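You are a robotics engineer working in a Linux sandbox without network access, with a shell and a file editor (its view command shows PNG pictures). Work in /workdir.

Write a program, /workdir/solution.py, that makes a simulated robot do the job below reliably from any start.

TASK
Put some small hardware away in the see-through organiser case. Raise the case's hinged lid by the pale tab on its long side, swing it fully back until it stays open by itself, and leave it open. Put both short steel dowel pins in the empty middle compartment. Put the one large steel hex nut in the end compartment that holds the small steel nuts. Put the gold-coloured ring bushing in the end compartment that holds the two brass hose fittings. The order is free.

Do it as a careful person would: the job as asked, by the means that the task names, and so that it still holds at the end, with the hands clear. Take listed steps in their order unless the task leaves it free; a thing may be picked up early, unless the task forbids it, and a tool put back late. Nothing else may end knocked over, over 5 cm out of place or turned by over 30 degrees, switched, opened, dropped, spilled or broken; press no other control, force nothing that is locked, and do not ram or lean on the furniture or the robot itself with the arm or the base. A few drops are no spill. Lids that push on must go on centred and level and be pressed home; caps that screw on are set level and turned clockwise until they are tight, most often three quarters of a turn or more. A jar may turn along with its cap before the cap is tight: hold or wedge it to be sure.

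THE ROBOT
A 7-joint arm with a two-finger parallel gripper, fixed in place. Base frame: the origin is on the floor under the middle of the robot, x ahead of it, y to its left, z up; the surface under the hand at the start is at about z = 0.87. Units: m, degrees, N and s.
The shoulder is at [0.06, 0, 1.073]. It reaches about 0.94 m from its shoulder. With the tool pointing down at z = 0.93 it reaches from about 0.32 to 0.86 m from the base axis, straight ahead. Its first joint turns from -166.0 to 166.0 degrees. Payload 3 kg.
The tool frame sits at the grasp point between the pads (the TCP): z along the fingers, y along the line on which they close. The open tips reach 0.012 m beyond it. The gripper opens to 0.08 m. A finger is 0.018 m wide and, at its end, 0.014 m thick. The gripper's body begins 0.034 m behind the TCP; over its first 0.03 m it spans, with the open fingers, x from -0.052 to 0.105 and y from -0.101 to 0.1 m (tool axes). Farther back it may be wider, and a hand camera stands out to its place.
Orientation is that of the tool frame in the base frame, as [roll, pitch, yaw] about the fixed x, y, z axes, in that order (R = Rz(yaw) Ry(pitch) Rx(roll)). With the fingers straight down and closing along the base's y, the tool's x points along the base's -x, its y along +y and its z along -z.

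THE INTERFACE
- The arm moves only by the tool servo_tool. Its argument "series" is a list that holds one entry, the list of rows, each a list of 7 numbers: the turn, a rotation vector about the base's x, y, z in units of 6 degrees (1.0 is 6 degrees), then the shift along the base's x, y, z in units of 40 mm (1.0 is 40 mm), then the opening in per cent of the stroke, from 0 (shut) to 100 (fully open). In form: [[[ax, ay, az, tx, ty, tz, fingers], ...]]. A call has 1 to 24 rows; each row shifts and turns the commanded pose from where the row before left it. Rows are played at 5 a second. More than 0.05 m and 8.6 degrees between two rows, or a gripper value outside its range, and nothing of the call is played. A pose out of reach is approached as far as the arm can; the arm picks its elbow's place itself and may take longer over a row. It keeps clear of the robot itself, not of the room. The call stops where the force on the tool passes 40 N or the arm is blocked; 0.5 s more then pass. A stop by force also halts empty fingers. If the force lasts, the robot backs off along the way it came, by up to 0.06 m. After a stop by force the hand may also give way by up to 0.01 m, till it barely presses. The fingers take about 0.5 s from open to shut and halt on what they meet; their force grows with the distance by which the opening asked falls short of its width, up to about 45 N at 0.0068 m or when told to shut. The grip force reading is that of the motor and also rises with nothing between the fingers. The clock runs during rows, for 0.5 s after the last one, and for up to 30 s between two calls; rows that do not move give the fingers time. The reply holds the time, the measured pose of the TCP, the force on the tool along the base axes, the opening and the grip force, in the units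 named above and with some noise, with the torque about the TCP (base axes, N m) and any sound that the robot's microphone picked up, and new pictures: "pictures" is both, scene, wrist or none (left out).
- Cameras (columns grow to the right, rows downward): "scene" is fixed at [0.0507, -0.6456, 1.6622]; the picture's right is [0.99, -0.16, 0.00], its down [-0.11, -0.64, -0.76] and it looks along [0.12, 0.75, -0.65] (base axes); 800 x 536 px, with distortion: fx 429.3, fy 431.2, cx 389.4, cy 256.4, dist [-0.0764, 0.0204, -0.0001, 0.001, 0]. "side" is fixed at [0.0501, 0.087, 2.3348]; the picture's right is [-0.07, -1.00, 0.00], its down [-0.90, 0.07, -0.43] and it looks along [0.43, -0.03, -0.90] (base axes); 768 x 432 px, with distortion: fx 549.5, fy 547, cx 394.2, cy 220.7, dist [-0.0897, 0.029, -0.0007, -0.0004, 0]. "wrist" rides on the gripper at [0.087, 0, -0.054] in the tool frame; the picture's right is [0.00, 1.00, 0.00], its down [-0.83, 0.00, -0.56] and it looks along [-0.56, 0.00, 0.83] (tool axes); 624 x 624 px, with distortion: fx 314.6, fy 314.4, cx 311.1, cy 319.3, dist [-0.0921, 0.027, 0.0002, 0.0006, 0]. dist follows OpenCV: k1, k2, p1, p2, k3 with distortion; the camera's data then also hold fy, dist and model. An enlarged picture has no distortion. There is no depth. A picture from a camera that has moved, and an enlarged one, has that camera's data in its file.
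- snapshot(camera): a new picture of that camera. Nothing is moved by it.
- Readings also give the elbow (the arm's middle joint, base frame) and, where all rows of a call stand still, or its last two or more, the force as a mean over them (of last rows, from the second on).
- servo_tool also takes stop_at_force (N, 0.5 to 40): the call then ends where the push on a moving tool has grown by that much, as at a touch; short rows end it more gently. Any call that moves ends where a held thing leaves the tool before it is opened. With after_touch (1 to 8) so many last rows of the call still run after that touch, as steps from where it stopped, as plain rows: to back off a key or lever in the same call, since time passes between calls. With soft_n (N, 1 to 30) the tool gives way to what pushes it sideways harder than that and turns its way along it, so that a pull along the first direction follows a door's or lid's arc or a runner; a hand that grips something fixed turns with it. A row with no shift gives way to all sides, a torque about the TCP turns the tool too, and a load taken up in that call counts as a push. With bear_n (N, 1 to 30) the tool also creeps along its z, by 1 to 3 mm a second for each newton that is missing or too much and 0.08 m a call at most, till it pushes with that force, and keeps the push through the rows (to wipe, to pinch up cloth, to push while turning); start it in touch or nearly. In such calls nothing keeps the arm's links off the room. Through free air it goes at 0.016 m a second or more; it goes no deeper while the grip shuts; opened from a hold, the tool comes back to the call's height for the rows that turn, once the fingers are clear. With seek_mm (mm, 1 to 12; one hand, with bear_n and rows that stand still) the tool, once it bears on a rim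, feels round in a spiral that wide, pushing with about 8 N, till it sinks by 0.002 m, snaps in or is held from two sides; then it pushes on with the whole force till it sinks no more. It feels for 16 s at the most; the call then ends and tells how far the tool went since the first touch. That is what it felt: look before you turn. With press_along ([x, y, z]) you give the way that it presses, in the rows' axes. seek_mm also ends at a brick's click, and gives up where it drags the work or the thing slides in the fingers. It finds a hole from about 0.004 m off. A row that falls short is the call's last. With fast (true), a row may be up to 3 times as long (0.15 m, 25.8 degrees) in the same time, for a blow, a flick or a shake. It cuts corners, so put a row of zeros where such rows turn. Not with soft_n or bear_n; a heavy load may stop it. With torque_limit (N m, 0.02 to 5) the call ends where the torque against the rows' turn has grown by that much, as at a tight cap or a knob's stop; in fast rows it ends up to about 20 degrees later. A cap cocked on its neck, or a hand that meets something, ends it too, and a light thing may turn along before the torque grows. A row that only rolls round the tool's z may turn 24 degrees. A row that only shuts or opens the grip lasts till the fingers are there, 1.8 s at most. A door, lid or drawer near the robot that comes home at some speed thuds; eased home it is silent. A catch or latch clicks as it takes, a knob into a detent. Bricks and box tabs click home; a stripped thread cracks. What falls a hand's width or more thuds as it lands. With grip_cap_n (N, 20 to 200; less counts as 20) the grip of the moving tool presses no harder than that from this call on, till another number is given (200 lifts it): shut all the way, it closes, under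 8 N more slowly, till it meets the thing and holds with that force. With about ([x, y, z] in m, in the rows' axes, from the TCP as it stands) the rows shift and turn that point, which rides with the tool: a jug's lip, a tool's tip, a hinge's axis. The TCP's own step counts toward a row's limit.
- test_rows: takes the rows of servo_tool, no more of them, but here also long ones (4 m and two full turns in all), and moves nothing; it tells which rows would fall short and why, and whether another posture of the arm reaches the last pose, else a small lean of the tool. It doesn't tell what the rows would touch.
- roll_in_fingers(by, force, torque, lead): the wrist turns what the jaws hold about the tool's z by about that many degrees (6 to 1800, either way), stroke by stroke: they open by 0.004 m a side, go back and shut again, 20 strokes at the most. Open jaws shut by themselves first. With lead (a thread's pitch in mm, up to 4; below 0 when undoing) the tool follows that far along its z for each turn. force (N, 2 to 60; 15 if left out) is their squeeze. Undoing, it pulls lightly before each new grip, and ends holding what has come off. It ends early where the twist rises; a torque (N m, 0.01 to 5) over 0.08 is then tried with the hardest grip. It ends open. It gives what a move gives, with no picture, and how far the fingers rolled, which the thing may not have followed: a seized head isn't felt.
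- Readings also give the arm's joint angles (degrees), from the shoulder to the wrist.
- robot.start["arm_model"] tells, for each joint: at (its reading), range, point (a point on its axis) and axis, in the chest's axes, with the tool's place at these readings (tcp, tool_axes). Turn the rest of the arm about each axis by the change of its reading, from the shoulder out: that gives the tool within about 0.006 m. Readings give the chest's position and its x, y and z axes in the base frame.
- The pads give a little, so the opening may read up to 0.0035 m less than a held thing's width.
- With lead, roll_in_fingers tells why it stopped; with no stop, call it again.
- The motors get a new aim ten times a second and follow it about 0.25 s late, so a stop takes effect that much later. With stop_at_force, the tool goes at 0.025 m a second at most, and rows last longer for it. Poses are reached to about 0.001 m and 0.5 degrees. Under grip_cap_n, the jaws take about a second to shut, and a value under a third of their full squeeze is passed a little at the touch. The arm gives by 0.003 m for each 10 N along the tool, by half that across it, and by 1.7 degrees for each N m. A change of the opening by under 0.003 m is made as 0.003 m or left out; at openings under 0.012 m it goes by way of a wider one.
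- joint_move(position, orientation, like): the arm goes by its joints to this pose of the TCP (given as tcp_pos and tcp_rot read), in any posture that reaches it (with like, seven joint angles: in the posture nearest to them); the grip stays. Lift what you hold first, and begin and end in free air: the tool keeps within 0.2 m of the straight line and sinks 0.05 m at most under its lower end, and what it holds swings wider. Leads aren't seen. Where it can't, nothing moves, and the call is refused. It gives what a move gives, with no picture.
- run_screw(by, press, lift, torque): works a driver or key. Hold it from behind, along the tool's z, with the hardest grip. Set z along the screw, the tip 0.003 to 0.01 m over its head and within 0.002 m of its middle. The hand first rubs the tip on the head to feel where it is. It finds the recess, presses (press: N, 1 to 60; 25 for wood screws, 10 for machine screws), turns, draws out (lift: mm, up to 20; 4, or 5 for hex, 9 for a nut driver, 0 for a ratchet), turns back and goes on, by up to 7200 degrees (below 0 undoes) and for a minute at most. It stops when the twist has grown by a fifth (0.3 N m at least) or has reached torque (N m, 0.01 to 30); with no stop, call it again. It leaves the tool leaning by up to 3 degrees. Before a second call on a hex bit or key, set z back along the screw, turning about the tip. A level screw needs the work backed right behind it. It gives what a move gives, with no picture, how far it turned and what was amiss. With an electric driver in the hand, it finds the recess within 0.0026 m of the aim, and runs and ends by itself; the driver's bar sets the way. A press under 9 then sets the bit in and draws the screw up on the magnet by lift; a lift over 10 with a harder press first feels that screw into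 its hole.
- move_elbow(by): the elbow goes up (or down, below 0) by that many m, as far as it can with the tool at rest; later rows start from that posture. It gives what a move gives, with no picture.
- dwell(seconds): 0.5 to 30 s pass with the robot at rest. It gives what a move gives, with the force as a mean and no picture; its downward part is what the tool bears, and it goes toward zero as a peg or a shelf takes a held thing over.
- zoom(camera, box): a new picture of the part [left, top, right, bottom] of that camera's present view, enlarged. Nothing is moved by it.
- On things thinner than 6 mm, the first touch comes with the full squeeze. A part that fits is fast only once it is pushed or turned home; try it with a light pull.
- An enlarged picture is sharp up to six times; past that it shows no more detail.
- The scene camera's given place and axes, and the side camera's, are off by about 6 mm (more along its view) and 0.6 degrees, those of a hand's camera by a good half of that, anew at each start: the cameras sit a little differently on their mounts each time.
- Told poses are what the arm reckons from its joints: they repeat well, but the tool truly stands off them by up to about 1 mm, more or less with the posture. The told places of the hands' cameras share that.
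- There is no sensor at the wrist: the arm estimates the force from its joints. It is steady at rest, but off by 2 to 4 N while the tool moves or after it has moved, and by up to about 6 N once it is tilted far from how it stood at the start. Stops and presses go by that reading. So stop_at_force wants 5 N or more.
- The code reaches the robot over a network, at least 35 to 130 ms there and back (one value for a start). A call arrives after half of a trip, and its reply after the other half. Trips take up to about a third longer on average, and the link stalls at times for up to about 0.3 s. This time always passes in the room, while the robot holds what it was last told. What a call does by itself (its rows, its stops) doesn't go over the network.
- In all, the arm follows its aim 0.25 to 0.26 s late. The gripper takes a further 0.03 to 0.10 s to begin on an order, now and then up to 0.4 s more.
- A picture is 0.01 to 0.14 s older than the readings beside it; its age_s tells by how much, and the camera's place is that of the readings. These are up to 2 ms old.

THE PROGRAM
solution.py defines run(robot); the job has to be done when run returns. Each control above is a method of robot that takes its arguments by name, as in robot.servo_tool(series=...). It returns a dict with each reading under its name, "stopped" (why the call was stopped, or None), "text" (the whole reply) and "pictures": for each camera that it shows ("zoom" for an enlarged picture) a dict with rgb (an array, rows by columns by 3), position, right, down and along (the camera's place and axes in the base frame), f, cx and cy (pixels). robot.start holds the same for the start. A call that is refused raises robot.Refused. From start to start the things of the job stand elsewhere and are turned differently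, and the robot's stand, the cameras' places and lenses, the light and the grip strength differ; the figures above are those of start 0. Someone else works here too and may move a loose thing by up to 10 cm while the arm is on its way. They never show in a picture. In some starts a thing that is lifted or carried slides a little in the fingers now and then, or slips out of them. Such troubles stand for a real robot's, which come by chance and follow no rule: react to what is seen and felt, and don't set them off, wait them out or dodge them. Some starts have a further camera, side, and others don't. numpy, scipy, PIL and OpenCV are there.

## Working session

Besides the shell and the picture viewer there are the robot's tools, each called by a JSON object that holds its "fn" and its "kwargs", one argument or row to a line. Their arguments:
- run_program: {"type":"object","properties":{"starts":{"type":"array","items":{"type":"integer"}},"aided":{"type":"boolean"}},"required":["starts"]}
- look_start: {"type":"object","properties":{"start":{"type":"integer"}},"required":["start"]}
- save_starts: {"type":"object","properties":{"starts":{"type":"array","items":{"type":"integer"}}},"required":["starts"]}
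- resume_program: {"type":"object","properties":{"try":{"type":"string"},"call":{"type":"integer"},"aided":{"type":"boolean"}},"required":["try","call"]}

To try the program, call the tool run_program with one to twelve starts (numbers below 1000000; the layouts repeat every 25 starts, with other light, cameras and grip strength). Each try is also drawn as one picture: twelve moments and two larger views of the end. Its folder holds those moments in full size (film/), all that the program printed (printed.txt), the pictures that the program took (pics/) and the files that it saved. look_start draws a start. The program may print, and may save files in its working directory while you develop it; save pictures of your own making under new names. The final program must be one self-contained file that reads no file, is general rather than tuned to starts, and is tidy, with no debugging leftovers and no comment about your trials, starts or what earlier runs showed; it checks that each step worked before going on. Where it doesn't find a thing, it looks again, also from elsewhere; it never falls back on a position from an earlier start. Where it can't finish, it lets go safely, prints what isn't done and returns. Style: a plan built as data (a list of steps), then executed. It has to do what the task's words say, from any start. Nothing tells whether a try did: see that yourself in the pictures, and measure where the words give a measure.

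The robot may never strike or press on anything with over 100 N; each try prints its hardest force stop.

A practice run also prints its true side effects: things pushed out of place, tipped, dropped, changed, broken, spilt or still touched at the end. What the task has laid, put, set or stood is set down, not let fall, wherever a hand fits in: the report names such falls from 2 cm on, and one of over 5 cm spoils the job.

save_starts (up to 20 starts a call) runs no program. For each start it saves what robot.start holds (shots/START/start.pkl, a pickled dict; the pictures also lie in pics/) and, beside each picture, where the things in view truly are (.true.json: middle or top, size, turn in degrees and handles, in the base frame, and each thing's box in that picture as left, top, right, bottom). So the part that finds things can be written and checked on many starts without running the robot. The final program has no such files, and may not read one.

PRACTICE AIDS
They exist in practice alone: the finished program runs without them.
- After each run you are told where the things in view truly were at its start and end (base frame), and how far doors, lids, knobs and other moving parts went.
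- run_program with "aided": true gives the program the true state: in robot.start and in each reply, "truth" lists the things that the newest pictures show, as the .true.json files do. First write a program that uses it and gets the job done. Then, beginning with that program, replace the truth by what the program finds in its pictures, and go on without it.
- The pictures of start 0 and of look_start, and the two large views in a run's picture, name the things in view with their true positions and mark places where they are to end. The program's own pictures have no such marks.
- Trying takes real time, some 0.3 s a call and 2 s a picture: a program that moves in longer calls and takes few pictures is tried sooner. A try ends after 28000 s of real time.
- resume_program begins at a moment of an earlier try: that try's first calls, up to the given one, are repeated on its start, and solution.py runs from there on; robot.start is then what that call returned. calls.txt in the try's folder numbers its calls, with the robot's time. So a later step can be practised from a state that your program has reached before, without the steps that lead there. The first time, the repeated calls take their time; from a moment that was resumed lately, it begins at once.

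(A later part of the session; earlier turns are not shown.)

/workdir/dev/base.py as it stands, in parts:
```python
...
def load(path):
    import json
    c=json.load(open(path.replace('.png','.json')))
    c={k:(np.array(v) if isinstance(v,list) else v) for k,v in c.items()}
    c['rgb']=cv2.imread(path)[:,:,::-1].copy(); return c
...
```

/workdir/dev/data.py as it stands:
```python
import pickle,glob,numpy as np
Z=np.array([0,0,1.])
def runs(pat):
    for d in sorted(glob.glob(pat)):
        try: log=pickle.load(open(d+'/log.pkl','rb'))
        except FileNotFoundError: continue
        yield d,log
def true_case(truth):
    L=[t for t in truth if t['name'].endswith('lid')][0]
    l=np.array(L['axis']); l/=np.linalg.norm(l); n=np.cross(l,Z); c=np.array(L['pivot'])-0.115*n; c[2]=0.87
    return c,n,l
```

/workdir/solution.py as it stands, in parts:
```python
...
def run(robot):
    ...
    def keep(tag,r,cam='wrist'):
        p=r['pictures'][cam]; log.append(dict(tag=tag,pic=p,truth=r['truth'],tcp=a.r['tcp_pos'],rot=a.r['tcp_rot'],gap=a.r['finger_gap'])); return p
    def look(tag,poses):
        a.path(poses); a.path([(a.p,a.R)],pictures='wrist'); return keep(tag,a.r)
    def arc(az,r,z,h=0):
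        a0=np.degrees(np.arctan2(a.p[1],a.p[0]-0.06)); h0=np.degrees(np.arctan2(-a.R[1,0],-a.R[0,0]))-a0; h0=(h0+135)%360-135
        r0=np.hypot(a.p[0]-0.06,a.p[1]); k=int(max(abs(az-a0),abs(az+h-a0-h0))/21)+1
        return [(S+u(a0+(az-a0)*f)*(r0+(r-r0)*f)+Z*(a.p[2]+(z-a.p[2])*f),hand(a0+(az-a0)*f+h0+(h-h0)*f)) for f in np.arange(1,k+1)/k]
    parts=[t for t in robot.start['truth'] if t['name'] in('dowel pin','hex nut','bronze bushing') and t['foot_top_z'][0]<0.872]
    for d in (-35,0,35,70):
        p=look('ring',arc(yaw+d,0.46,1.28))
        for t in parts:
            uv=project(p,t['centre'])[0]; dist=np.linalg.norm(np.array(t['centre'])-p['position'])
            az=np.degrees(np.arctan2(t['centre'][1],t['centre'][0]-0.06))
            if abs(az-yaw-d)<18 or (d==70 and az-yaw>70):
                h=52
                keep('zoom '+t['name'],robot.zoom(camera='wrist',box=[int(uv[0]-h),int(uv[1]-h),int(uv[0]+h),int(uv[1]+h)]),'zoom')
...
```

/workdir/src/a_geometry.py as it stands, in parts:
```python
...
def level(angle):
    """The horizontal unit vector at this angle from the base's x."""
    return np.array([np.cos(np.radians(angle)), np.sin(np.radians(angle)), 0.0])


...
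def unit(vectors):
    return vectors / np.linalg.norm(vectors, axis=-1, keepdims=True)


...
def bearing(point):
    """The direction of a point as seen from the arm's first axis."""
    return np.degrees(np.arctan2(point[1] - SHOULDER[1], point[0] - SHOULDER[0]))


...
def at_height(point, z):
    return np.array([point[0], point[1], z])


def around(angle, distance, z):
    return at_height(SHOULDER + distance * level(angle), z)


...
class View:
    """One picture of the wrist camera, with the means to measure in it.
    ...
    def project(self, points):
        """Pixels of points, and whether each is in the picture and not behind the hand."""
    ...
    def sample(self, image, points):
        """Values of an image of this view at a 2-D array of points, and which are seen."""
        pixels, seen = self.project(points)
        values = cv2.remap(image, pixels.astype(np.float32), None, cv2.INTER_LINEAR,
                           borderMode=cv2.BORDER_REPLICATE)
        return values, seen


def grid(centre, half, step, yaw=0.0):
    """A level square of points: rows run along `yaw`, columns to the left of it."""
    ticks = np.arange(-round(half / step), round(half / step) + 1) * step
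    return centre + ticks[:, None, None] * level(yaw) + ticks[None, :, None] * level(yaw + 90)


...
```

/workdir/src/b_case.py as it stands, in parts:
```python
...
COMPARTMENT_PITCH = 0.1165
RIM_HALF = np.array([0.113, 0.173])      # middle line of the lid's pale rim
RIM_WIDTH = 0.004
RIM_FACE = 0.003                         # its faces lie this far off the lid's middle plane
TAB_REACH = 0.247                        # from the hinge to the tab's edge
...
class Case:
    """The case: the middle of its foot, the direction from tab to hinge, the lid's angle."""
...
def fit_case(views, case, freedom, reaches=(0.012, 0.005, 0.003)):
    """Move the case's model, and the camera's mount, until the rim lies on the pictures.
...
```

```bash
cd /workdir; sed -i 's/RIM_HALF = np.array(\[0.113, 0.173\])      #/RIM_HALF = np.array([0.1135, 0.1735])    #/; s/^RIM_FACE = 0.003  /RIM_FACE = 0.0035 /' src/b_case.py
cat > src/c_parts.py <<'E'


# ---------------------------------------------------------------- the loose parts

@dataclass(frozen=True)
class Kind:
    """A prism with a bore; the radii go to its corners."""
    name: str
    sides: int
    radius: float
    bore: float
    length: float
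    golden: bool = False

    @property
    def width(self):
        return 2 * self.radius * np.cos(np.pi / self.sides)


PIN = Kind("dowel pin", 24, 0.006, 0.0, 0.045)
NUT = Kind("hex nut", 6, 0.011, 0.0055, 0.010)
BUSHING = Kind("ring bushing", 24, 0.014, 0.0095, 0.025, golden=True)

# How each may rest: its kind, whether its axis lies level, and the yaws to try.
POSTURES = [(PIN, True, range(0, 180, 5)), (NUT, False, range(0, 60, 10)), (BUSHING, False, [0]),
            (NUT, True, range(0, 180, 10)), (BUSHING, True, range(0, 180, 10))]
GOOD_MATCH = 0.45


@dataclass(frozen=True, eq=False)
class Part:
    """A part at rest. `yaw` is the way of its axis if it lies, else that of a corner."""
    kind: Kind
    foot: np.ndarray
    yaw: float
    lying: bool
    match: float = 0.0

    @property
    def height(self):
        return self.kind.width if self.lying else self.kind.length

    @property
    def centre(self):
        return self.foot + UP * self.height / 2

    @property
    def axis(self):
        return level(self.yaw) if self.lying else UP

    def ring(self, size, end):
        """The corners of a polygon of this radius on one end (+1 or -1) of the part."""
        first = level(self.yaw + 90 * self.lying)
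        angles = np.linspace(0, 2 * np.pi, self.kind.sides, endpoint=False)[:, None]
        spokes = np.cos(angles) * first + np.sin(angles) * np.cross(self.axis, first)
        return self.centre + end * self.axis * self.kind.length / 2 + size * spokes

    def corners(self):
        return np.vstack([self.ring(self.kind.radius, end) for end in (1, -1)])


def along_outline(polygon, count):
    """Evenly spread points on a closed 2-D polygon, and the outline's normal at each."""
    sides = np.roll(polygon, -1, axis=0) - polygon
    ends = np.cumsum(np.linalg.norm(sides, axis=1))
    run = (np.arange(count) + 0.5) / count * ends[-1]
    index = np.searchsorted(ends, run)
    ways = unit(sides[index])
    points = polygon[index] + sides[index] - ways * (ends[index] - run)[:, None]
    normals = ways[:, ::-1] * [1, -1]
    return points, normals * np.sign(np.sum(normals * (points - points.mean(axis=0))))


class Patch:
    """A close view of one spot, redrawn on a level plane, in which parts are matched by edges."""
    STEP, HALF = 0.00025, 0.06

    def __init__(self, view, spot):
        self.eye, self.spot = view.place, spot
        self.middle = spot + 0.008 * UP
        points = grid(self.middle, self.HALF, self.STEP)
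        self.colour = view.sample(np.log(view.rgb + 8), points)[0]
        shade, seen = view.sample(view.shade, points)
        rows, columns = np.gradient(cv2.GaussianBlur(shade, (0, 0), 1.5))
        power = rows ** 2 + columns ** 2
        floor = max(4 * np.median(power), 0.004 ** 2)
        self.edges = np.dstack([rows ** 2 - columns ** 2, 2 * rows * columns, power])
        self.edges *= (seen / (power + floor))[..., None]

    def pixels(self, points):
        rays = points - self.eye
        flat = self.eye + rays * ((self.middle - self.eye)[2] / rays[:, 2:])
        return (flat - self.middle)[:, :2] / self.STEP + len(self.edges) // 2

    def outline(self, part):
        return cv2.convexHull(self.pixels(part.corners()).astype(np.float32))[:, 0].astype(float)

    def template(self, part):
        """Pixels, and weights on the edge channels: edges on the part, calm around it."""
        facing = unit(self.eye - part.centre) @ part.axis
        lines = [along_outline(self.outline(part), 60)]
        if part.kind.bore and abs(facing) > 0.3:
            lines += [along_outline(self.pixels(part.ring(size, np.sign(facing))), 40)
                      for size in (part.kind.radius, part.kind.bore)]
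        points, normals = (np.vstack(each) for each in zip(*lines))
        across, along = normals.T
        weights = np.column_stack([across ** 2 - along ** 2, 2 * across * along, 0 * along])
        around_it = np.vstack([lines[0][0] + lines[0][1] * aside / self.STEP
                               for aside in (0.0018, 0.0035)])
        calm = np.tile([0, 0, -0.7 / len(around_it)], (len(around_it), 1))
        return np.vstack([points, around_it]), np.vstack([weights / len(weights), calm])

    def match(self, part):
        points, weights = self.template(part)
        values = cv2.remap(self.edges, points[None, :, ::-1].astype(np.float32), None, cv2.INTER_LINEAR)
        return float(np.sum(values[0] * weights))

    def slide(self, part, reach):
        """The part, moved by up to `reach` to where it matches best."""
        points, weights = self.template(part)
        span = round(reach / self.STEP)
        windows = np.lib.stride_tricks.sliding_window_view(self.edges, (2 * span + 1,) * 2, (0, 1))
        rows, columns = np.clip(np.round(points).astype(int) - span, 0, len(windows) - 1).T
        scores = np.tensordot(weights, windows[..., ::2, ::2][rows, columns], 2)
        shift = (2 * np.array(np.unravel_index(scores.argmax(), scores.shape)) - span) * self.STEP
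        return replace(part, foot=part.foot + np.r_[shift, 0], match=float(scores.max()))

    def polish(self, part):
        def moved(change):
            return replace(part, foot=part.foot + np.r_[change[:2], 0] * 0.001, yaw=part.yaw + 3 * change[2])

        best = minimize(lambda change: -self.match(moved(change)), np.zeros(3), method="Nelder-Mead",
                        options=dict(initial_simplex=0.6 * np.eye(4, 3), xatol=0.05, fatol=0.002))
        return replace(moved(best.x), match=-best.fun)

    def goldness(self, part):
        """How much yellower the part's place is than the patch as a whole."""
        yellow = (self.colour[..., 0] + self.colour[..., 1]) / 2 - self.colour[..., 2]
        inside = np.zeros(yellow.shape, np.uint8)
        cv2.fillConvexPoly(inside, np.round(self.outline(part)[:, ::-1]).astype(np.int32), 1)
        return np.percentile(yellow[inside > 0], 60) - np.median(yellow) if inside.any() else 0.0

    def guesses(self, reach=0.016):
        """The best fit of each posture that has the right colour, best first."""
        fits = []
        for kind, lying, yaws in POSTURES:
            tries = [self.slide(Part(kind, self.spot, yaw, lying), reach) for yaw in yaws]
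            part = max((self.polish(each) for each in sorted(tries, key=lambda p: -p.match)[:2]),
                       key=lambda p: p.match)
            if (self.goldness(part) > 0.35) == kind.golden:
                fits.append(part)
        return sorted(fits, key=lambda p: -p.match)


def bare_ground(view):
    """A mask of the picture's wide, plain, grey areas: there nothing stands in the line of sight."""
    smooth = cv2.GaussianBlur(np.log(view.rgb + 8), (0, 0), 1.2)
    steep = np.hypot(*np.gradient(smooth.mean(axis=2)))
    tint = cv2.GaussianBlur(smooth - smooth.mean(axis=2, keepdims=True), (0, 0), 1.0)
    usual = np.median(tint[:len(tint) * 6 // 10], axis=(0, 1))
    plain = (steep < 0.022) & (np.linalg.norm(tint - usual, axis=2) < 0.1)
    plain = cv2.morphologyEx(plain.astype(np.uint8), cv2.MORPH_OPEN, np.ones((3, 3)))
    _, labels, stats, _ = cv2.connectedComponentsWithStats(plain, connectivity=4)
    wide = (plain > 0) & (stats[labels, cv2.CC_STAT_AREA] > 6000)
    return cv2.morphologyEx(wide.astype(np.float32), cv2.MORPH_CLOSE, np.ones((7, 7)))


def disc(size):
    return cv2.getStructuringElement(cv2.MORPH_ELLIPSE, (size, size))


def specks(view, centre, half):
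    """Spots on the level of `centre` where something small lies on plain ground: (weight, spot)."""
    step = 0.001
    points = grid(centre + 0.008 * UP, half, step)
    colour, seen = view.sample(cv2.GaussianBlur(np.log(view.rgb + 8), (0, 0), 0.7), points)
    bare = view.sample(bare_ground(view), points)[0] * seen
    shade = colour.mean(axis=2)
    yellow = (colour[..., 0] + colour[..., 1]) / 2 - colour[..., 2]
    small = sum(cv2.morphologyEx(image, how, disc(size)) for image, how, size in (
        (shade, cv2.MORPH_TOPHAT, 15), (shade, cv2.MORPH_BLACKHAT, 19), (yellow, cv2.MORPH_TOPHAT, 35)))
    collar = disc(77).astype(np.float32) - np.pad(disc(65), 6)
    alone = cv2.filter2D(bare, -1, collar) / np.maximum(cv2.filter2D(seen.astype(np.float32), -1, collar), 600)
    stands_out = cv2.GaussianBlur(np.clip(small - np.median(small[seen]), 0, 0.6) * (1 - bare) * seen, (0, 0), 6)
    weight = stands_out * alone ** 2
    peaks = (weight == cv2.dilate(weight, disc(41))) & (weight > 0.01) & seen
    return sorted(zip(weight[peaks], points[peaks] - 0.008 * UP), key=lambda pair: -pair[0])
E
cat > dev/load.py <<'E'
import glob,time
for f in sorted(glob.glob('/workdir/src/[a-c]_*.py')): exec(open(f).read())
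exec(open('/workdir/dev/data.py').read())
np.set_printoptions(precision=1,suppress=True,linewidth=200)
NAMES={'dowel pin':PIN,'hex nut':NUT,'bronze bushing':BUSHING}
def true_parts(log):
    out=[]
    for e in log:
        for t in e['truth']:
            if t['name'] in NAMES and t['foot_top_z'][0]<0.872 and not any(np.linalg.norm(np.array(t['centre'])-o['centre'])<0.01 for o in out): out.append(t)
    return out
E
cat > /tmp/t3.py <<'E'
exec(open('dev/load.py').read())
for d,log in runs('runs/008_*'):
    parts=true_parts(log); mount=np.zeros(6); t0=time.time()
    for e in log:
        if e['tag']=='ring':
            v=View(e['pic'],mount,e['gap']); S=specks(v,around(bearing(v.place),0.6,BENCH_Z),0.42)
            s=''
            for w,p in S[:16]:
                k=[(t['name'][:1],np.linalg.norm((p-t['centre'])[:2])) for t in parts if np.linalg.norm((p-t['centre'])[:2])<0.03]
                s+=' %s%.0f'%(('[%s%.0f]'%(k[0][0],k[0][1]*1000)) if k else '',w*100)
            vis=''.join(t['name'][0] for t in parts if v.project(np.array(t['centre']))[1])
            print(d[-2:],vis,len(S),s)
    print('%.1f s'%(time.time()-t0))
E
python3 /tmp/t3.py
```

```text
25  42  32 23 19 18 15 14 13 13 12 12 11 10 9 8 8 7
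25 ddhb 30  [d4]48 [b6]45 [h3]29 19 16 13 12 10 10 8 6 5 5 5 5 5
25 ddhb 41  [b1]57 [h4]48 [d3]41 [d6]24 19 15 15 15 15 15 14 13 13 12 11 9
25 ddb 27  [b4]57 33 [d10]33 [d8]33 24 22 19 18 14 13 11 10 7 6 6 5
1.6 s
26  34  29 19 17 16 15 14 14 14 13 12 11 11 11 10 10 10
26 hb 39  [b3]53 [h3]36 21 16 16 15 12 12 10 10 9 9 7 6 6 6
26 ddhb 43  [b3]59 [h1]33 [d6]23 [d4]21 18 16 16 14 14 12 12 12 11 10 10 9
26 ddhb 37  [b2]56 [h2]47 22 18 [d2]17 [d3]14 12 11 9 8 7 7 7 6 5 5
1.7 s
27  38  29 23 18 17 15 15 14 13 13 12 12 12 11 11 10 10
27 b 40  [b2]56 [d15]45 16 15 14 14 14 13 12 11 10 9 9 8 8 8
27 ddhb 37  [b3]57 [h3]35 [d2]30 [d6]27 16 14 14 14 11 10 10 9 9 9 8 7
27 ddhb 34  [b4]49 [h1]40 23 [d4]21 [d7]20 18 11 11 9 8 8 8 8 6 5 5
1.9 s
28  30  29 29 20 18 18 17 17 15 14 12 12 12 12 11 11 11
28 ddhb 29  [b9]58 [d8]40 [h8]25 [d17]22 17 14 10 9 9 9 8 8 8 8 8 7
28 ddhb 34  [b6]50 [h2]42 40 30 [d3]29 [d4]24 16 14 12 10 10 8 8 8 7 5
28 ddhb 31  [b4]59 [d9]43 [h7]42 [d1]33 32 28 26 14 10 9 7 7 7 6 5 4
1.6 s
29  42  28 24 21 20 18 17 17 16 15 14 14 14 13 13 12 12
29 b 38  [b4]42 21 19 18 14 12 11 11 11 11 9 8 8 8 7 7
29 ddhb 38  [b3]59 [h3]36 [d1]31 [d4]29 16 16 15 14 13 11 10 10 9 9 7 7
29 ddhb 31  [b4]52 [d2]38 [h2]32 [d6]28 23 22 20 18 16 12 11 10 7 7 7 6
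1.8 s
30  36  33 26 23 22 16 15 15 14 14 13 13 13 12 11 10 9
30 ddb 42  [b6]51 23 19 [d15]19 18 17 17 [d4]15 14 14 11 11 10 10 10 9
30 ddhb 40  [b5]58 [h3]29 [d9]22 20 16 12 [d3]12 11 11 11 10 10 10 9 9 8
30 ddhb 36  [b4]59 [h2]38 25 23 22 21 19 18 18 [d9]16 14 13 11 10 10 8
1.6 s
31  47  42 32 27 23 23 21 19 15 15 14 13 12 11 11 9 8
31 d 44  [b7]38 23 21 20 [d19]16 13 12 9 9 9 9 8 8 8 8 7
31 ddhb 38  [b3]58 39 [h1]31 [d3]31 27 22 19 17 16 [d17]12 12 11 10 9 9 8
31 ddhb 29  [b3]57 [d5]36 [h5]34 18 [d16]16 13 13 9 8 8 6 6 6 6 6 5
1.7 s
32  41  36 32 28 20 16 15 14 13 13 13 12 12 11 11 11 11
32 dh 38  [h4]39 [d6]30 24 19 18 16 16 15 15 15 15 14 13 12 11 11
32 ddhb 49  [b3]54 [h4]34 [d11]26 [d8]21 14 14 14 13 13 13 12 10 9 9 9 9
32 ddhb 42  [b2]55 [h4]47 [d12]27 [d9]25 25 24 24 21 21 20 19 16 15 14 12 12
1.6 s
33  41  26 19 17 15 14 13 13 13 12 12 12 11 11 11 11 10
33 ddhb 37  [b0]54 [h4]45 [d4]32 28 [d4]27 19 19 18 15 13 12 11 10 10 10 9
33 ddhb 30  [b4]59 42 [d3]31 [h3]22 [d2]18 16 14 12 10 10 9 9 7 7 6 6
33 ddh 23  [h3]48 [d3]46 [d15]25 14 11 10 10 8 8 8 8 7 6 6 6 5
1.5 s
34  44  45 31 29 25 24 17 17 15 15 15 14 12 12 9 9 9
34 dhb 31  [b9]59 [h4]39 23 19 14 13 13 11 9 9 9 9 9 8 8 7
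34 ddhb 39  [b9]49 [h1]31 [d1]29 [d11]18 17 16 16 13 13 11 11 10 10 9 9 8
34 ddhb 27  [b2]59 [h2]44 [d2]29 24 22 22 21 20 18 15 14 11 [d20]9 9 7 7
1.5 s
35  35  37 32 23 19 15 14 13 13 12 12 11 10 10 9 9 8
35 dhb 34  [b6]56 [d8]44 [h10]43 19 16 14 13 11 9 8 8 7 7 7 7 7
35 ddhb 43  [b4]56 [d2]43 [h6]35 [d10]21 18 16 14 13 13 13 12 12 11 10 10 10
35 ddhb 30  [h4]48 [b3]45 [d3]43 [d7]27 24 22 20 20 15 14 14 12 11 10 9 8
1.5 s
36  35  33 22 20 19 19 19 19 17 15 14 14 14 13 12 12 11
36 dhb 34  [b8]51 [h7]49 [d8]37 18 16 16 15 14 14 14 11 10 10 8 6 5
36 ddhb 39  [b4]58 [h3]34 [d7]31 [d5]23 17 14 14 11 11 11 11 10 10 9 9 8
36 ddhb 26  [h2]43 [b2]38 32 [d17]28 28 18 [d10]17 16 14 11 11 8 8 8 7 6
1.5 s
```

```bash
cd /workdir; cat > /tmp/t4.py <<'E'
exec(open('dev/load.py').read())
ims=[]
for d,log in runs('runs/008_start3[0124]'):
    mount=np.zeros(6); R=[e for e in log if e['tag']=='ring']
    for e in R[2:]:
        v=View(e['pic'],mount,e['gap']); S=specks(v,around(bearing(v.place),0.6,BENCH_Z),0.42)
        im=np.clip(v.rgb[:,:,::-1]*1.3,0,255).copy(); b=bare_ground(v); im[...,2]+=50*(1-b); im=np.clip(im,0,255).astype(np.uint8)
        for w,p in S[:12]:
            u=v.project(p+0.008*UP)[0].astype(int); cv2.circle(im,tuple(map(int,u)),14,(0,255,0),1); cv2.putText(im,'%.0f'%(w*100),(int(u[0])+12,int(u[1])-8),0,0.4,(0,255,255),1)
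        ims.append(cv2.resize(im[:480],(480,369)))
cv2.imwrite('/tmp/o.png',np.vstack([np.hstack(ims[i:i+4]) for i in range(0,8,4)]))
E
python3 /tmp/t4.py
```

```text
(no output)
```

View /tmp/o.png

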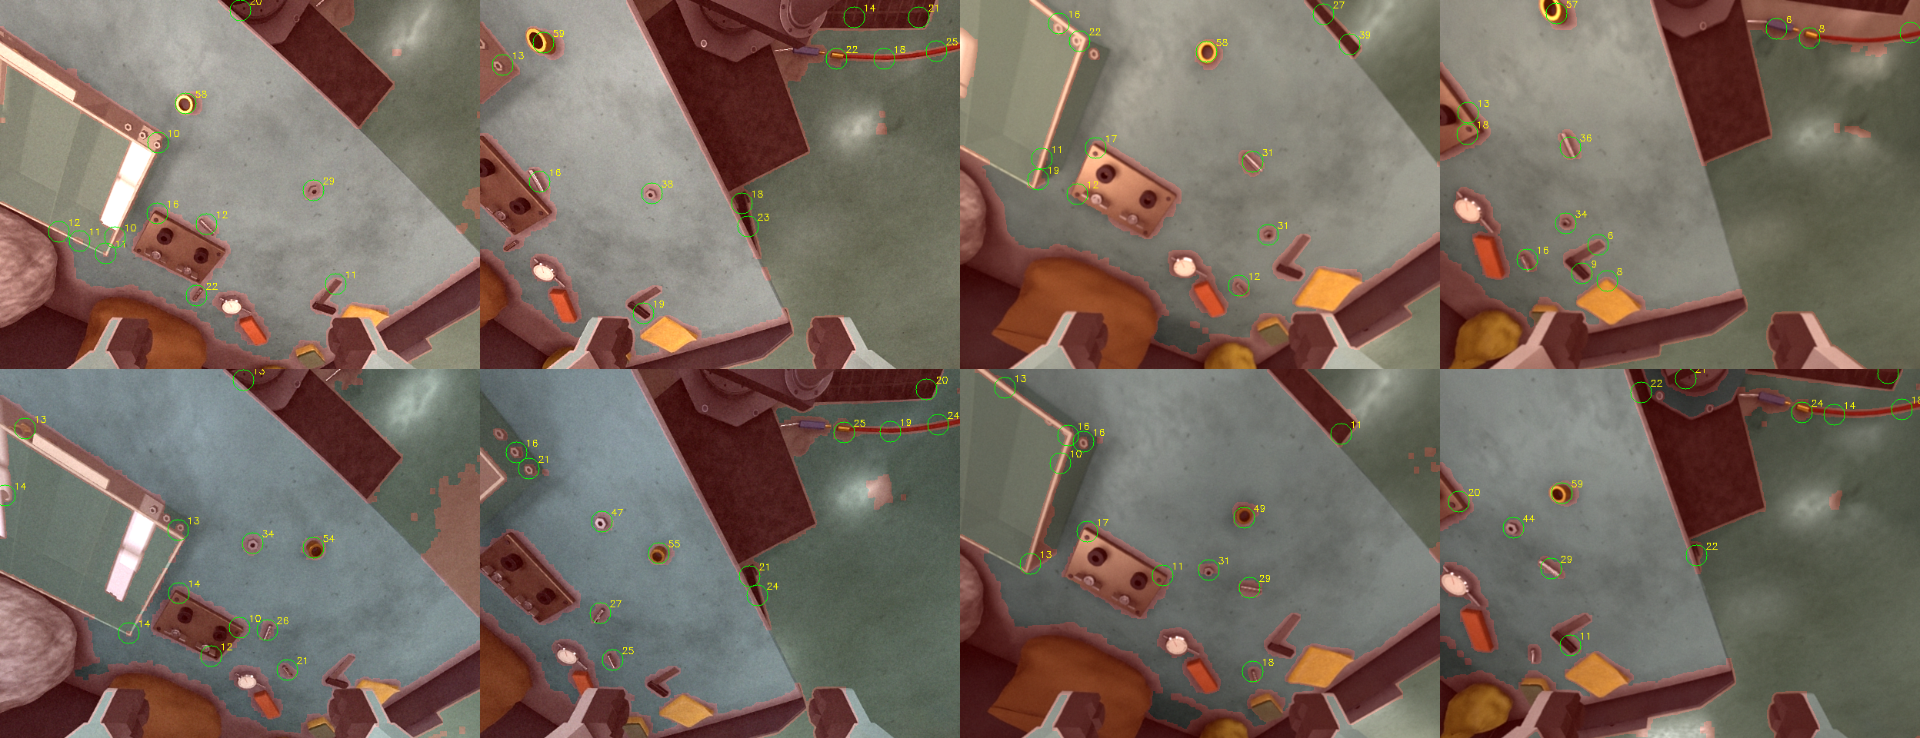

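```bash
cd /workdir; cat > /tmp/t5.py <<'E'
exec(open('dev/load.py').read())
rng=np.random.default_rng(0)
for d,log in runs('runs/008_*'):
    parts=true_parts(log); mount=np.zeros(6); t0=time.time(); k=0
    c,n,l=true_case(log[-1]['truth']); yaw=np.degrees(np.arctan2(n[1],n[0]))
    fit_case([View(e['pic'],mount,e['gap']) for e in log if e['tag']=='case'],Case(c+[0.004,0.003,0],yaw+1),[0.02,0.02,0.001,3,0,0.003,0.4])
    for e in log:
        if e['tag'][:4] in('zoom','hove'):
            v=View(e['pic'],mount,e['gap']); name=e['tag'].split(' ',1)[1]
            cand=[t for t in parts if t['name']==name]
            t=min(cand,key=lambda t:np.linalg.norm(v.project(np.array(t['centre']))[0]-[312,312 if e['tag'][0]=='z' else 200]))
            spot=at_height(np.array(t['centre'])+rng.uniform(-0.01,0.01,3),BENCH_Z)
            G=Patch(v,spot).guesses(); k+=1
            g=G[0] if G else None
            if g is None: print(d[-2:],e['tag'],'NONE'); continue
            per={PIN:180,NUT:60,BUSHING:1e-3}[g.kind]
            err=(g.centre-t['centre'])[:2]*1000
            bad=g.kind is not NAMES[name] or g.lying!=(g.kind is PIN) or np.abs(err).max()>3 or g.match<0.6 or (len(G)>1 and G[1].match>g.match-0.25)
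            if bad: print(d[-2:],e['tag'],err,'%.0f'%((g.yaw-t['yaw']+per/2)%per-per/2),[(x.kind.name[:3],int(x.lying),round(x.match,2)) for x in G],'%.2f'%Patch(v,spot).goldness(g))
    print('%.2f s each'%((time.time()-t0)/k))
E
python3 /tmp/t5.py
```

```text
25 zoom hex nut [0.3 0.1] -2 [('hex', 0, np.float64(0.18)), ('hex', 1, np.float64(0.06)), ('dow', 1, np.float64(0.03))] 0.04
25 zoom dowel pin [1.2 4.3] -0 [('dow', 1, np.float64(0.28)), ('hex', 1, np.float64(0.1)), ('hex', 0, np.float64(-0.12))] 0.02
25 zoom dowel pin [-2.5 -2.7] -0 [('dow', 1, np.float64(0.26)), ('hex', 1, np.float64(-0.1)), ('hex', 0, np.float64(-0.16))] 0.01
25 zoom bronze bushing [0.1 0.6] 0 [('rin', 0, np.float64(0.55)), ('rin', 1, np.float64(0.21)), ('dow', 1, np.float64(-0.02))] 0.74
25 hover dowel pin [ 3.7 -3.7] -0 [('dow', 1, np.float64(0.2)), ('hex', 1, np.float64(0.03)), ('hex', 0, np.float64(-0.09))] 0.00
25 hover dowel pin [-2.3 -2.4] -1 [('dow', 1, np.float64(0.29)), ('hex', 1, np.float64(-0.08)), ('hex', 0, np.float64(-0.17))] 0.01
25 hover hex nut [0.  0.2] 1 [('hex', 0, np.float64(0.32)), ('hex', 1, np.float64(0.04)), ('dow', 1, np.float64(-0.05))] 0.03
25 hover bronze bushing [0.8 1.2] -0 [('rin', 0, np.float64(0.53)), ('rin', 1, np.float64(0.23)), ('dow', 1, np.float64(-0.01))] 0.78
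1.01 s each
26 zoom dowel pin [ 2.4 -0.2] -1 [('dow', 1, np.float64(0.44)), ('hex', 1, np.float64(-0.08)), ('hex', 0, np.float64(-0.09))] 0.05
26 zoom dowel pin [ 2.6 -0.7] -1 [('dow', 1, np.float64(0.44)), ('hex', 1, np.float64(-0.03)), ('hex', 0, np.float64(-0.12))] 0.03
26 zoom hex nut [ 0. -1.] -2 [('hex', 0, np.float64(0.33)), ('hex', 1, np.float64(0.1)), ('dow', 1, np.float64(-0.02))] 0.01
26 zoom bronze bushing [-0.3 -1.1] 0 [('rin', 0, np.float64(0.52)), ('rin', 1, np.float64(0.34)), ('dow', 1, np.float64(-0.01))] 0.87
26 hover dowel pin [ 1.6 -1. ] -2 [('dow', 1, np.float64(0.24)), ('hex', 1, np.float64(-0.02)), ('hex', 0, np.float64(-0.08))] 0.03
26 hover dowel pin [ 1.8 -0.6] -1 [('dow', 1, np.float64(0.24)), ('hex', 1, np.float64(-0.02)), ('hex', 0, np.float64(-0.08))] 0.03
26 hover hex nut [-0.1 -1.1] 1 [('hex', 0, np.float64(0.21)), ('hex', 1, np.float64(0.06)), ('dow', 1, np.float64(-0.02))] 0.03
26 hover bronze bushing [ 0.8 -0.9] -0 [('rin', 0, np.float64(0.51)), ('rin', 1, np.float64(0.18)), ('dow', 1, np.float64(-0.02))] 0.86
1.06 s each
27 zoom dowel pin [-1.6 -0.9] -1 [('dow', 1, np.float64(0.28)), ('hex', 1, np.float64(0.0)), ('hex', 0, np.float64(-0.15))] 0.03
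27 zoom dowel pin [0.3 0.3] -0 [('dow', 1, np.float64(0.42)), ('hex', 1, np.float64(-0.04)), ('hex', 0, np.float64(-0.1))] 0.03
27 zoom hex nut [-0.6  0.5] 0 [('hex', 0, np.float64(0.48)), ('hex', 1, np.float64(0.14)), ('dow', 1, np.float64(0.01))] 0.02
27 hover dowel pin [-1.5  0.7] -3 [('dow', 1, np.float64(0.14)), ('hex', 1, np.float64(0.03)), ('hex', 0, np.float64(-0.11))] 0.02
27 hover dowel pin [-3.3 -5.6] -0 [('dow', 1, np.float64(0.23)), ('hex', 1, np.float64(0.12)), ('hex', 0, np.float64(-0.11))] 0.00
27 hover hex nut [-0.4 -0.8] 2 [('hex', 0, np.float64(0.46)), ('hex', 1, np.float64(0.14)), ('dow', 1, np.float64(-0.01))] 0.02
27 hover bronze bushing [ 0.  -0.8] 0 [('rin', 0, np.float64(0.59)), ('rin', 1, np.float64(0.2)), ('dow', 1, np.float64(-0.02))] 0.84
1.06 s each
28 zoom dowel pin [-1.1  1.4] 2 [('dow', 1, np.float64(0.35)), ('hex', 1, np.float64(0.04)), ('hex', 0, np.float64(-0.11))] 0.04
28 zoom dowel pin [1.1 3.8] -4 [('dow', 1, np.float64(0.35)), ('hex', 1, np.float64(0.22)), ('hex', 0, np.float64(-0.07))] 0.03
28 zoom hex nut [0.  0.5] -0 [('hex', 0, np.float64(0.35)), ('hex', 1, np.float64(0.13)), ('dow', 1, np.float64(0.01))] -0.01
28 zoom bronze bushing [-0.5  0.7] 0 [('rin', 0, np.float64(0.48)), ('rin', 1, np.float64(0.18)), ('hex', 1, np.float64(0.06)), ('hex', 0, np.float64(0.05)), ('dow', 1, np.float64(-0.05))] 0.88
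28 hover dowel pin [0.2 0.4] 0 [('dow', 1, np.float64(0.33)), ('hex', 1, np.float64(0.05)), ('hex', 0, np.float64(-0.13))] 0.03
28 hover dowel pin [0.7 0.2] 0 [('dow', 1, np.float64(0.43)), ('hex', 1, np.float64(0.27)), ('hex', 0, np.float64(-0.04))] 0.04
28 hover hex nut [-0.1  0. ] -1 [('hex', 0, np.float64(0.29)), ('hex', 1, np.float64(0.06)), ('dow', 1, np.float64(-0.06))] 0.03
1.04 s each
29 zoom dowel pin [0.7 3.2] 1 [('dow', 1, np.float64(0.41)), ('hex', 1, np.float64(-0.07)), ('hex', 0, np.float64(-0.15))] 0.02
29 zoom bronze bushing [2.  1.8] -0 [('rin', 0, np.float64(0.55)), ('rin', 1, np.float64(0.28)), ('dow', 1, np.float64(-0.01))] 0.86
29 zoom dowel pin [1.  3.2] -1 [('dow', 1, np.float64(0.39)), ('hex', 1, np.float64(0.07)), ('hex', 0, np.float64(-0.14))] 0.01
29 zoom hex nut [0.9 4.3] -1 [('hex', 0, np.float64(0.27)), ('hex', 1, np.float64(0.07)), ('dow', 1, np.float64(-0.01))] -0.00
29 hover dowel pin [0.4 2.7] 0 [('dow', 1, np.float64(0.23)), ('hex', 1, np.float64(-0.03)), ('hex', 0, np.float64(-0.13))] -0.00
29 hover dowel pin [-2.3 -0.6] 0 [('dow', 1, np.float64(0.28)), ('hex', 0, np.float64(-0.09)), ('hex', 1, np.float64(-0.15))] 0.01
29 hover hex nut [0.4 1.9] 1 [('hex', 0, np.float64(0.34)), ('hex', 1, np.float64(0.03)), ('dow', 1, np.float64(-0.01))] 0.05
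29 hover bronze bushing [1.2 1.9] 0 [('rin', 0, np.float64(0.59)), ('rin', 1, np.float64(0.21)), ('hex', 1, np.float64(0.05)), ('dow', 1, np.float64(0.01))] 0.88
1.00 s each
30 zoom dowel pin [1.4 1.4] -1 [('dow', 1, np.float64(0.51)), ('hex', 1, np.float64(0.11)), ('hex', 0, np.float64(-0.08))] 0.03
30 zoom dowel pin [1.4 1.6] 0 [('dow', 1, np.float64(0.5)), ('hex', 1, np.float64(0.17)), ('hex', 0, np.float64(-0.08))] 0.10
30 zoom hex nut [0.7 2.3] 0 [('hex', 0, np.float64(0.4)), ('hex', 1, np.float64(0.05)), ('dow', 1, np.float64(-0.01))] 0.02
30 zoom bronze bushing [0.6 1. ] -0 [('rin', 0, np.float64(0.53)), ('hex', 0, np.float64(0.01)), ('dow', 1, np.float64(-0.03))] 0.53
30 hover dowel pin [0.5 1. ] 0 [('dow', 1, np.float64(0.45)), ('hex', 1, np.float64(0.15)), ('hex', 0, np.float64(-0.06))] 0.04
30 hover dowel pin [0.2 0.8] 0 [('dow', 1, np.float64(0.28)), ('hex', 1, np.float64(0.04)), ('hex', 0, np.float64(-0.11))] 0.02
30 hover hex nut [-0.3  1.3] -2 [('hex', 0, np.float64(0.39)), ('hex', 1, np.float64(0.05)), ('dow', 1, np.float64(-0.01))] 0.03
30 hover bronze bushing [0.2 0.9] -0 [('rin', 0, np.float64(0.57)), ('rin', 1, np.float64(0.14)), ('dow', 1, np.float64(-0.02))] 0.79
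1.04 s each
31 zoom dowel pin [-1.2  3. ] -1 [('dow', 1, np.float64(0.29)), ('hex', 1, np.float64(0.14)), ('hex', 0, np.float64(-0.05))] 0.01
31 zoom dowel pin [ 2.7 -0.1] -1 [('dow', 1, np.float64(0.33)), ('hex', 1, np.float64(0.19)), ('hex', 0, np.float64(-0.14))] 0.03
31 zoom hex nut [1.5 0.1] -0 [('hex', 0, np.float64(0.35)), ('hex', 1, np.float64(0.06)), ('dow', 1, np.float64(-0.01))] 0.02
31 zoom bronze bushing [1.  0.5] 0 [('rin', 0, np.float64(0.39)), ('rin', 1, np.float64(0.16)), ('hex', 0, np.float64(0.14)), ('dow', 1, np.float64(-0.0))] 0.96
31 hover dowel pin [-3.6  6.5] -1 [('dow', 1, np.float64(0.28)), ('hex', 1, np.float64(0.11)), ('hex', 0, np.float64(-0.13))] -0.01
31 hover dowel pin [ 1.9 -0.1] -1 [('dow', 1, np.float64(0.29)), ('hex', 1, np.float64(0.08)), ('hex', 0, np.float64(-0.12))] 0.03
31 hover hex nut [0.  0.6] -4 [('hex', 0, np.float64(0.34)), ('hex', 1, np.float64(0.05)), ('dow', 1, np.float64(-0.03))] 0.04
31 hover bronze bushing [0.1 0.6] 0 [('rin', 0, np.float64(0.58)), ('rin', 1, np.float64(0.23)), ('dow', 1, np.float64(-0.01))] 0.82
1.05 s each
32 zoom dowel pin [ 1.4 -0.2] 0 [('dow', 1, np.float64(0.39)), ('hex', 1, np.float64(0.16)), ('hex', 0, np.float64(-0.09))] 0.03
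32 zoom dowel pin [-0.1  0.8] -2 [('dow', 1, np.float64(0.39)), ('hex', 1, np.float64(0.19)), ('hex', 0, np.float64(-0.05))] 0.08
32 zoom hex nut [-0.3  0.4] -2 [('hex', 0, np.float64(0.36)), ('hex', 1, np.float64(0.1)), ('dow', 1, np.float64(-0.03))] -0.00
32 hover dowel pin [0.9 0.1] -1 [('dow', 1, np.float64(0.22)), ('hex', 1, np.float64(0.17)), ('hex', 0, np.float64(-0.07))] 0.04
32 hover dowel pin [-0.6  1.1] 0 [('dow', 1, np.float64(0.22)), ('hex', 1, np.float64(0.2)), ('hex', 0, np.float64(-0.1))] 0.05
32 hover hex nut [-1.2  1.1] 1 [('hex', 0, np.float64(0.36)), ('hex', 1, np.float64(0.1)), ('dow', 1, np.float64(-0.01))] 0.03
1.04 s each
33 zoom dowel pin [2.7 3. ] -0 [('dow', 1, np.float64(0.44)), ('hex', 1, np.float64(0.09)), ('hex', 0, np.float64(-0.1))] 0.01
33 zoom dowel pin [5.1 1.3] -1 [('dow', 1, np.float64(0.34)), ('hex', 1, np.float64(0.17)), ('hex', 0, np.float64(-0.1))] -0.00
33 zoom hex nut [ 2.8 -0.6] 2 [('hex', 0, np.float64(0.25)), ('hex', 1, np.float64(0.09)), ('dow', 1, np.float64(-0.03))] 0.04
33 zoom bronze bushing [ 2.7 -0.7] -0 [('rin', 0, np.float64(0.54)), ('rin', 1, np.float64(0.19)), ('dow', 1, np.float64(0.03))] 0.80
33 hover dowel pin [2.2 1.3] -4 [('dow', 1, np.float64(0.25)), ('hex', 1, np.float64(0.1)), ('hex', 0, np.float64(-0.1))] 0.03
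33 hover dowel pin [ 0.9 -1.3] -1 [('dow', 1, np.float64(0.33)), ('hex', 1, np.float64(0.14)), ('hex', 0, np.float64(-0.13))] -0.00
33 hover hex nut [ 2.3 -0.4] 1 [('hex', 0, np.float64(0.42)), ('hex', 1, np.float64(0.13)), ('dow', 1, np.float64(-0.07))] 0.02
0.97 s each
34 zoom dowel pin [1.1 0.9] -1 [('dow', 1, np.float64(0.39)), ('hex', 1, np.float64(0.1)), ('hex', 0, np.float64(-0.13))] 0.04
34 zoom dowel pin [0.9 3.2] -4 [('dow', 1, np.float64(0.35)), ('hex', 1, np.float64(0.2)), ('hex', 0, np.float64(-0.12))] 0.02
34 zoom hex nut [1.  1.1] -0 [('hex', 0, np.float64(0.41)), ('hex', 1, np.float64(0.22)), ('dow', 1, np.float64(0.02))] 0.01
34 zoom bronze bushing [0.7 0.2] 0 [('rin', 0, np.float64(0.53)), ('rin', 1, np.float64(0.26)), ('dow', 1, np.float64(0.02))] 0.81
34 hover dowel pin [-2.9 -1.1] 5 [('dow', 1, np.float64(0.24)), ('hex', 1, np.float64(0.08)), ('hex', 0, np.float64(-0.16))] 0.01
34 hover dowel pin [-2.3 -0.5] 0 [('dow', 1, np.float64(0.33)), ('hex', 1, np.float64(0.06)), ('hex', 0, np.float64(-0.12))] 0.01
34 hover hex nut [1.  1.2] 1 [('hex', 0, np.float64(0.27)), ('hex', 1, np.float64(0.07)), ('dow', 1, np.float64(-0.04))] 0.04
34 hover bronze bushing [0.5 1. ] 0 [('rin', 0, np.float64(0.56)), ('rin', 1, np.float64(0.19)), ('dow', 1, np.float64(-0.02))] 0.79
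1.04 s each
35 zoom dowel pin [-1.5  0.3] -1 [('dow', 1, np.float64(0.37)), ('hex', 1, np.float64(0.11)), ('hex', 0, np.float64(-0.11))] 0.02
35 zoom dowel pin [-1.8  0.8] -0 [('dow', 1, np.float64(0.49)), ('hex', 1, np.float64(0.04)), ('hex', 0, np.float64(-0.08))] 0.01
35 zoom hex nut [-2.   0.8] 0 [('hex', 0, np.float64(0.4)), ('hex', 1, np.float64(0.15)), ('dow', 1, np.float64(-0.03))] 0.02
35 hover dowel pin [-3.7  0.3] 0 [('dow', 1, np.float64(0.24)), ('hex', 1, np.float64(0.09)), ('hex', 0, np.float64(-0.12))] 0.01
35 hover dowel pin [-0.1 -3.5] -0 [('dow', 1, np.float64(0.18)), ('hex', 1, np.float64(0.16)), ('hex', 0, np.float64(-0.08))] 0.00
35 hover hex nut [-1.5 -0.1] -1 [('hex', 0, np.float64(0.31)), ('hex', 1, np.float64(0.1)), ('dow', 1, np.float64(-0.02))] 0.03
1.07 s each
36 zoom dowel pin [2.8 1.9] -0 [('dow', 1, np.float64(0.32)), ('hex', 1, np.float64(0.09)), ('hex', 0, np.float64(-0.09))] 0.03
36 zoom dowel pin [3.3 4.8] 1 [('dow', 1, np.float64(0.34)), ('hex', 1, np.float64(0.13)), ('hex', 0, np.float64(-0.14))] 0.09
36 zoom hex nut [1.3 2.6] 2 [('hex', 0, np.float64(0.34)), ('hex', 1, np.float64(0.09)), ('dow', 1, np.float64(0.03))] 0.06
36 zoom bronze bushing [ 0.6 -0.3] 0 [('rin', 0, np.float64(0.48)), ('rin', 1, np.float64(0.24)), ('dow', 1, np.float64(0.03))] 0.86
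36 hover dowel pin [-1. -5.] 1 [('dow', 1, np.float64(0.26)), ('hex', 1, np.float64(-0.02)), ('hex', 0, np.float64(-0.1))] -0.01
36 hover dowel pin [5.7 2.7] 0 [('dow', 1, np.float64(0.33)), ('hex', 1, np.float64(0.03)), ('hex', 0, np.float64(-0.12))] 0.06
36 hover hex nut [1.6 1.4] 2 [('hex', 0, np.float64(0.28)), ('hex', 1, np.float64(0.09)), ('dow', 1, np.float64(-0.02))] 0.06
36 hover bronze bushing [1.3 0.3] -0 [('rin', 0, np.float64(0.47)), ('rin', 1, np.float64(0.14)), ('dow', 1, np.float64(0.03))] 0.83
1.00 s each
```

```bash
cd /workdir; cat > /tmp/prep.py <<'E'
exec(open('dev/load.py').read())
rng=np.random.default_rng(0); out=[]
for d,log in runs('runs/008_*'):
    parts=true_parts(log); mount=np.zeros(6)
    c,n,l=true_case(log[-1]['truth']); yaw=np.degrees(np.arctan2(n[1],n[0]))
    fit_case([View(e['pic'],mount,e['gap']) for e in log if e['tag']=='case'],Case(c+[0.004,0.003,0],yaw+1),[0.02,0.02,0.001,3,0,0.003,0.4])
    for e in log:
        if e['tag'][:4] in('zoom','hove'):
            v=View(e['pic'],mount,e['gap']); name=e['tag'].split(' ',1)[1]
            cand=[t for t in parts if t['name']==name]
            t=min(cand,key=lambda t:np.linalg.norm(v.project(np.array(t['centre']))[0]-[312,312 if e['tag'][0]=='z' else 200]))
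            out.append(dict(d=d[-2:],tag=e['tag'],pic=e['pic'],gap=e['gap'],mount=mount,t=t,spot=at_height(np.array(t['centre'])+rng.uniform(-0.01,0.01,3),BENCH_Z)))
pickle.dump(out,open('/tmp/parts.pkl','wb'))
E
python3 /tmp/prep.py
python3 - <<'E'
s=open('/workdir/src/c_parts.py').read()
s=s.replace("""        rows, columns = np.gradient(cv2.GaussianBlur(shade, (0, 0), 1.5))
        power = rows ** 2 + columns ** 2
        floor = max(4 * np.median(power), 0.004 ** 2)
""","""        detail = cv2.GaussianBlur(shade, (0, 0), 1.3) - cv2.GaussianBlur(shade, (0, 0), 3.0)
        rows, columns = np.gradient(detail)
        power = rows ** 2 + columns ** 2
        floor = max(FK * np.median(power), F0 ** 2)
""").replace("GOOD_MATCH = 0.45","GOOD_MATCH = 0.45\nFK,F0=8,0.006")
open('/workdir/src/c_parts.py','w').write(s)
E
cat > /tmp/t6.py <<'E'
exec(open('dev/load.py').read())
D=pickle.load(open('/tmp/parts.pkl','rb')); ims=[]
for e in D[:8]+D[40:48]+D[56:64]+D[64:72]:
    v=View(e['pic'],e['mount'],e['gap']); P=Patch(v,at_height(e['t']['centre'],BENCH_Z)); g=P.guesses()[0]
    a=np.clip((np.exp(P.colour)-8)[:,:,::-1]*1.4,0,255).astype(np.uint8); b=np.dstack([P.edges[...,2]*255]*3).astype(np.uint8)
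    cv2.polylines(b,[P.outline(g)[:,::-1].round().astype(np.int32)],True,(0,0,255),1)
    b=b[120:360,120:360].copy(); cv2.putText(b,'%s %.2f'%(e['tag'][:1],g.match),(3,14),0,0.5,(0,255,255),1)
    ims.append(b)
cv2.imwrite('/tmp/o.png',np.vstack([np.hstack(ims[i:i+8]) for i in range(0,32,8)]))
E
python3 /tmp/t6.py
```

```text
(no output)
```

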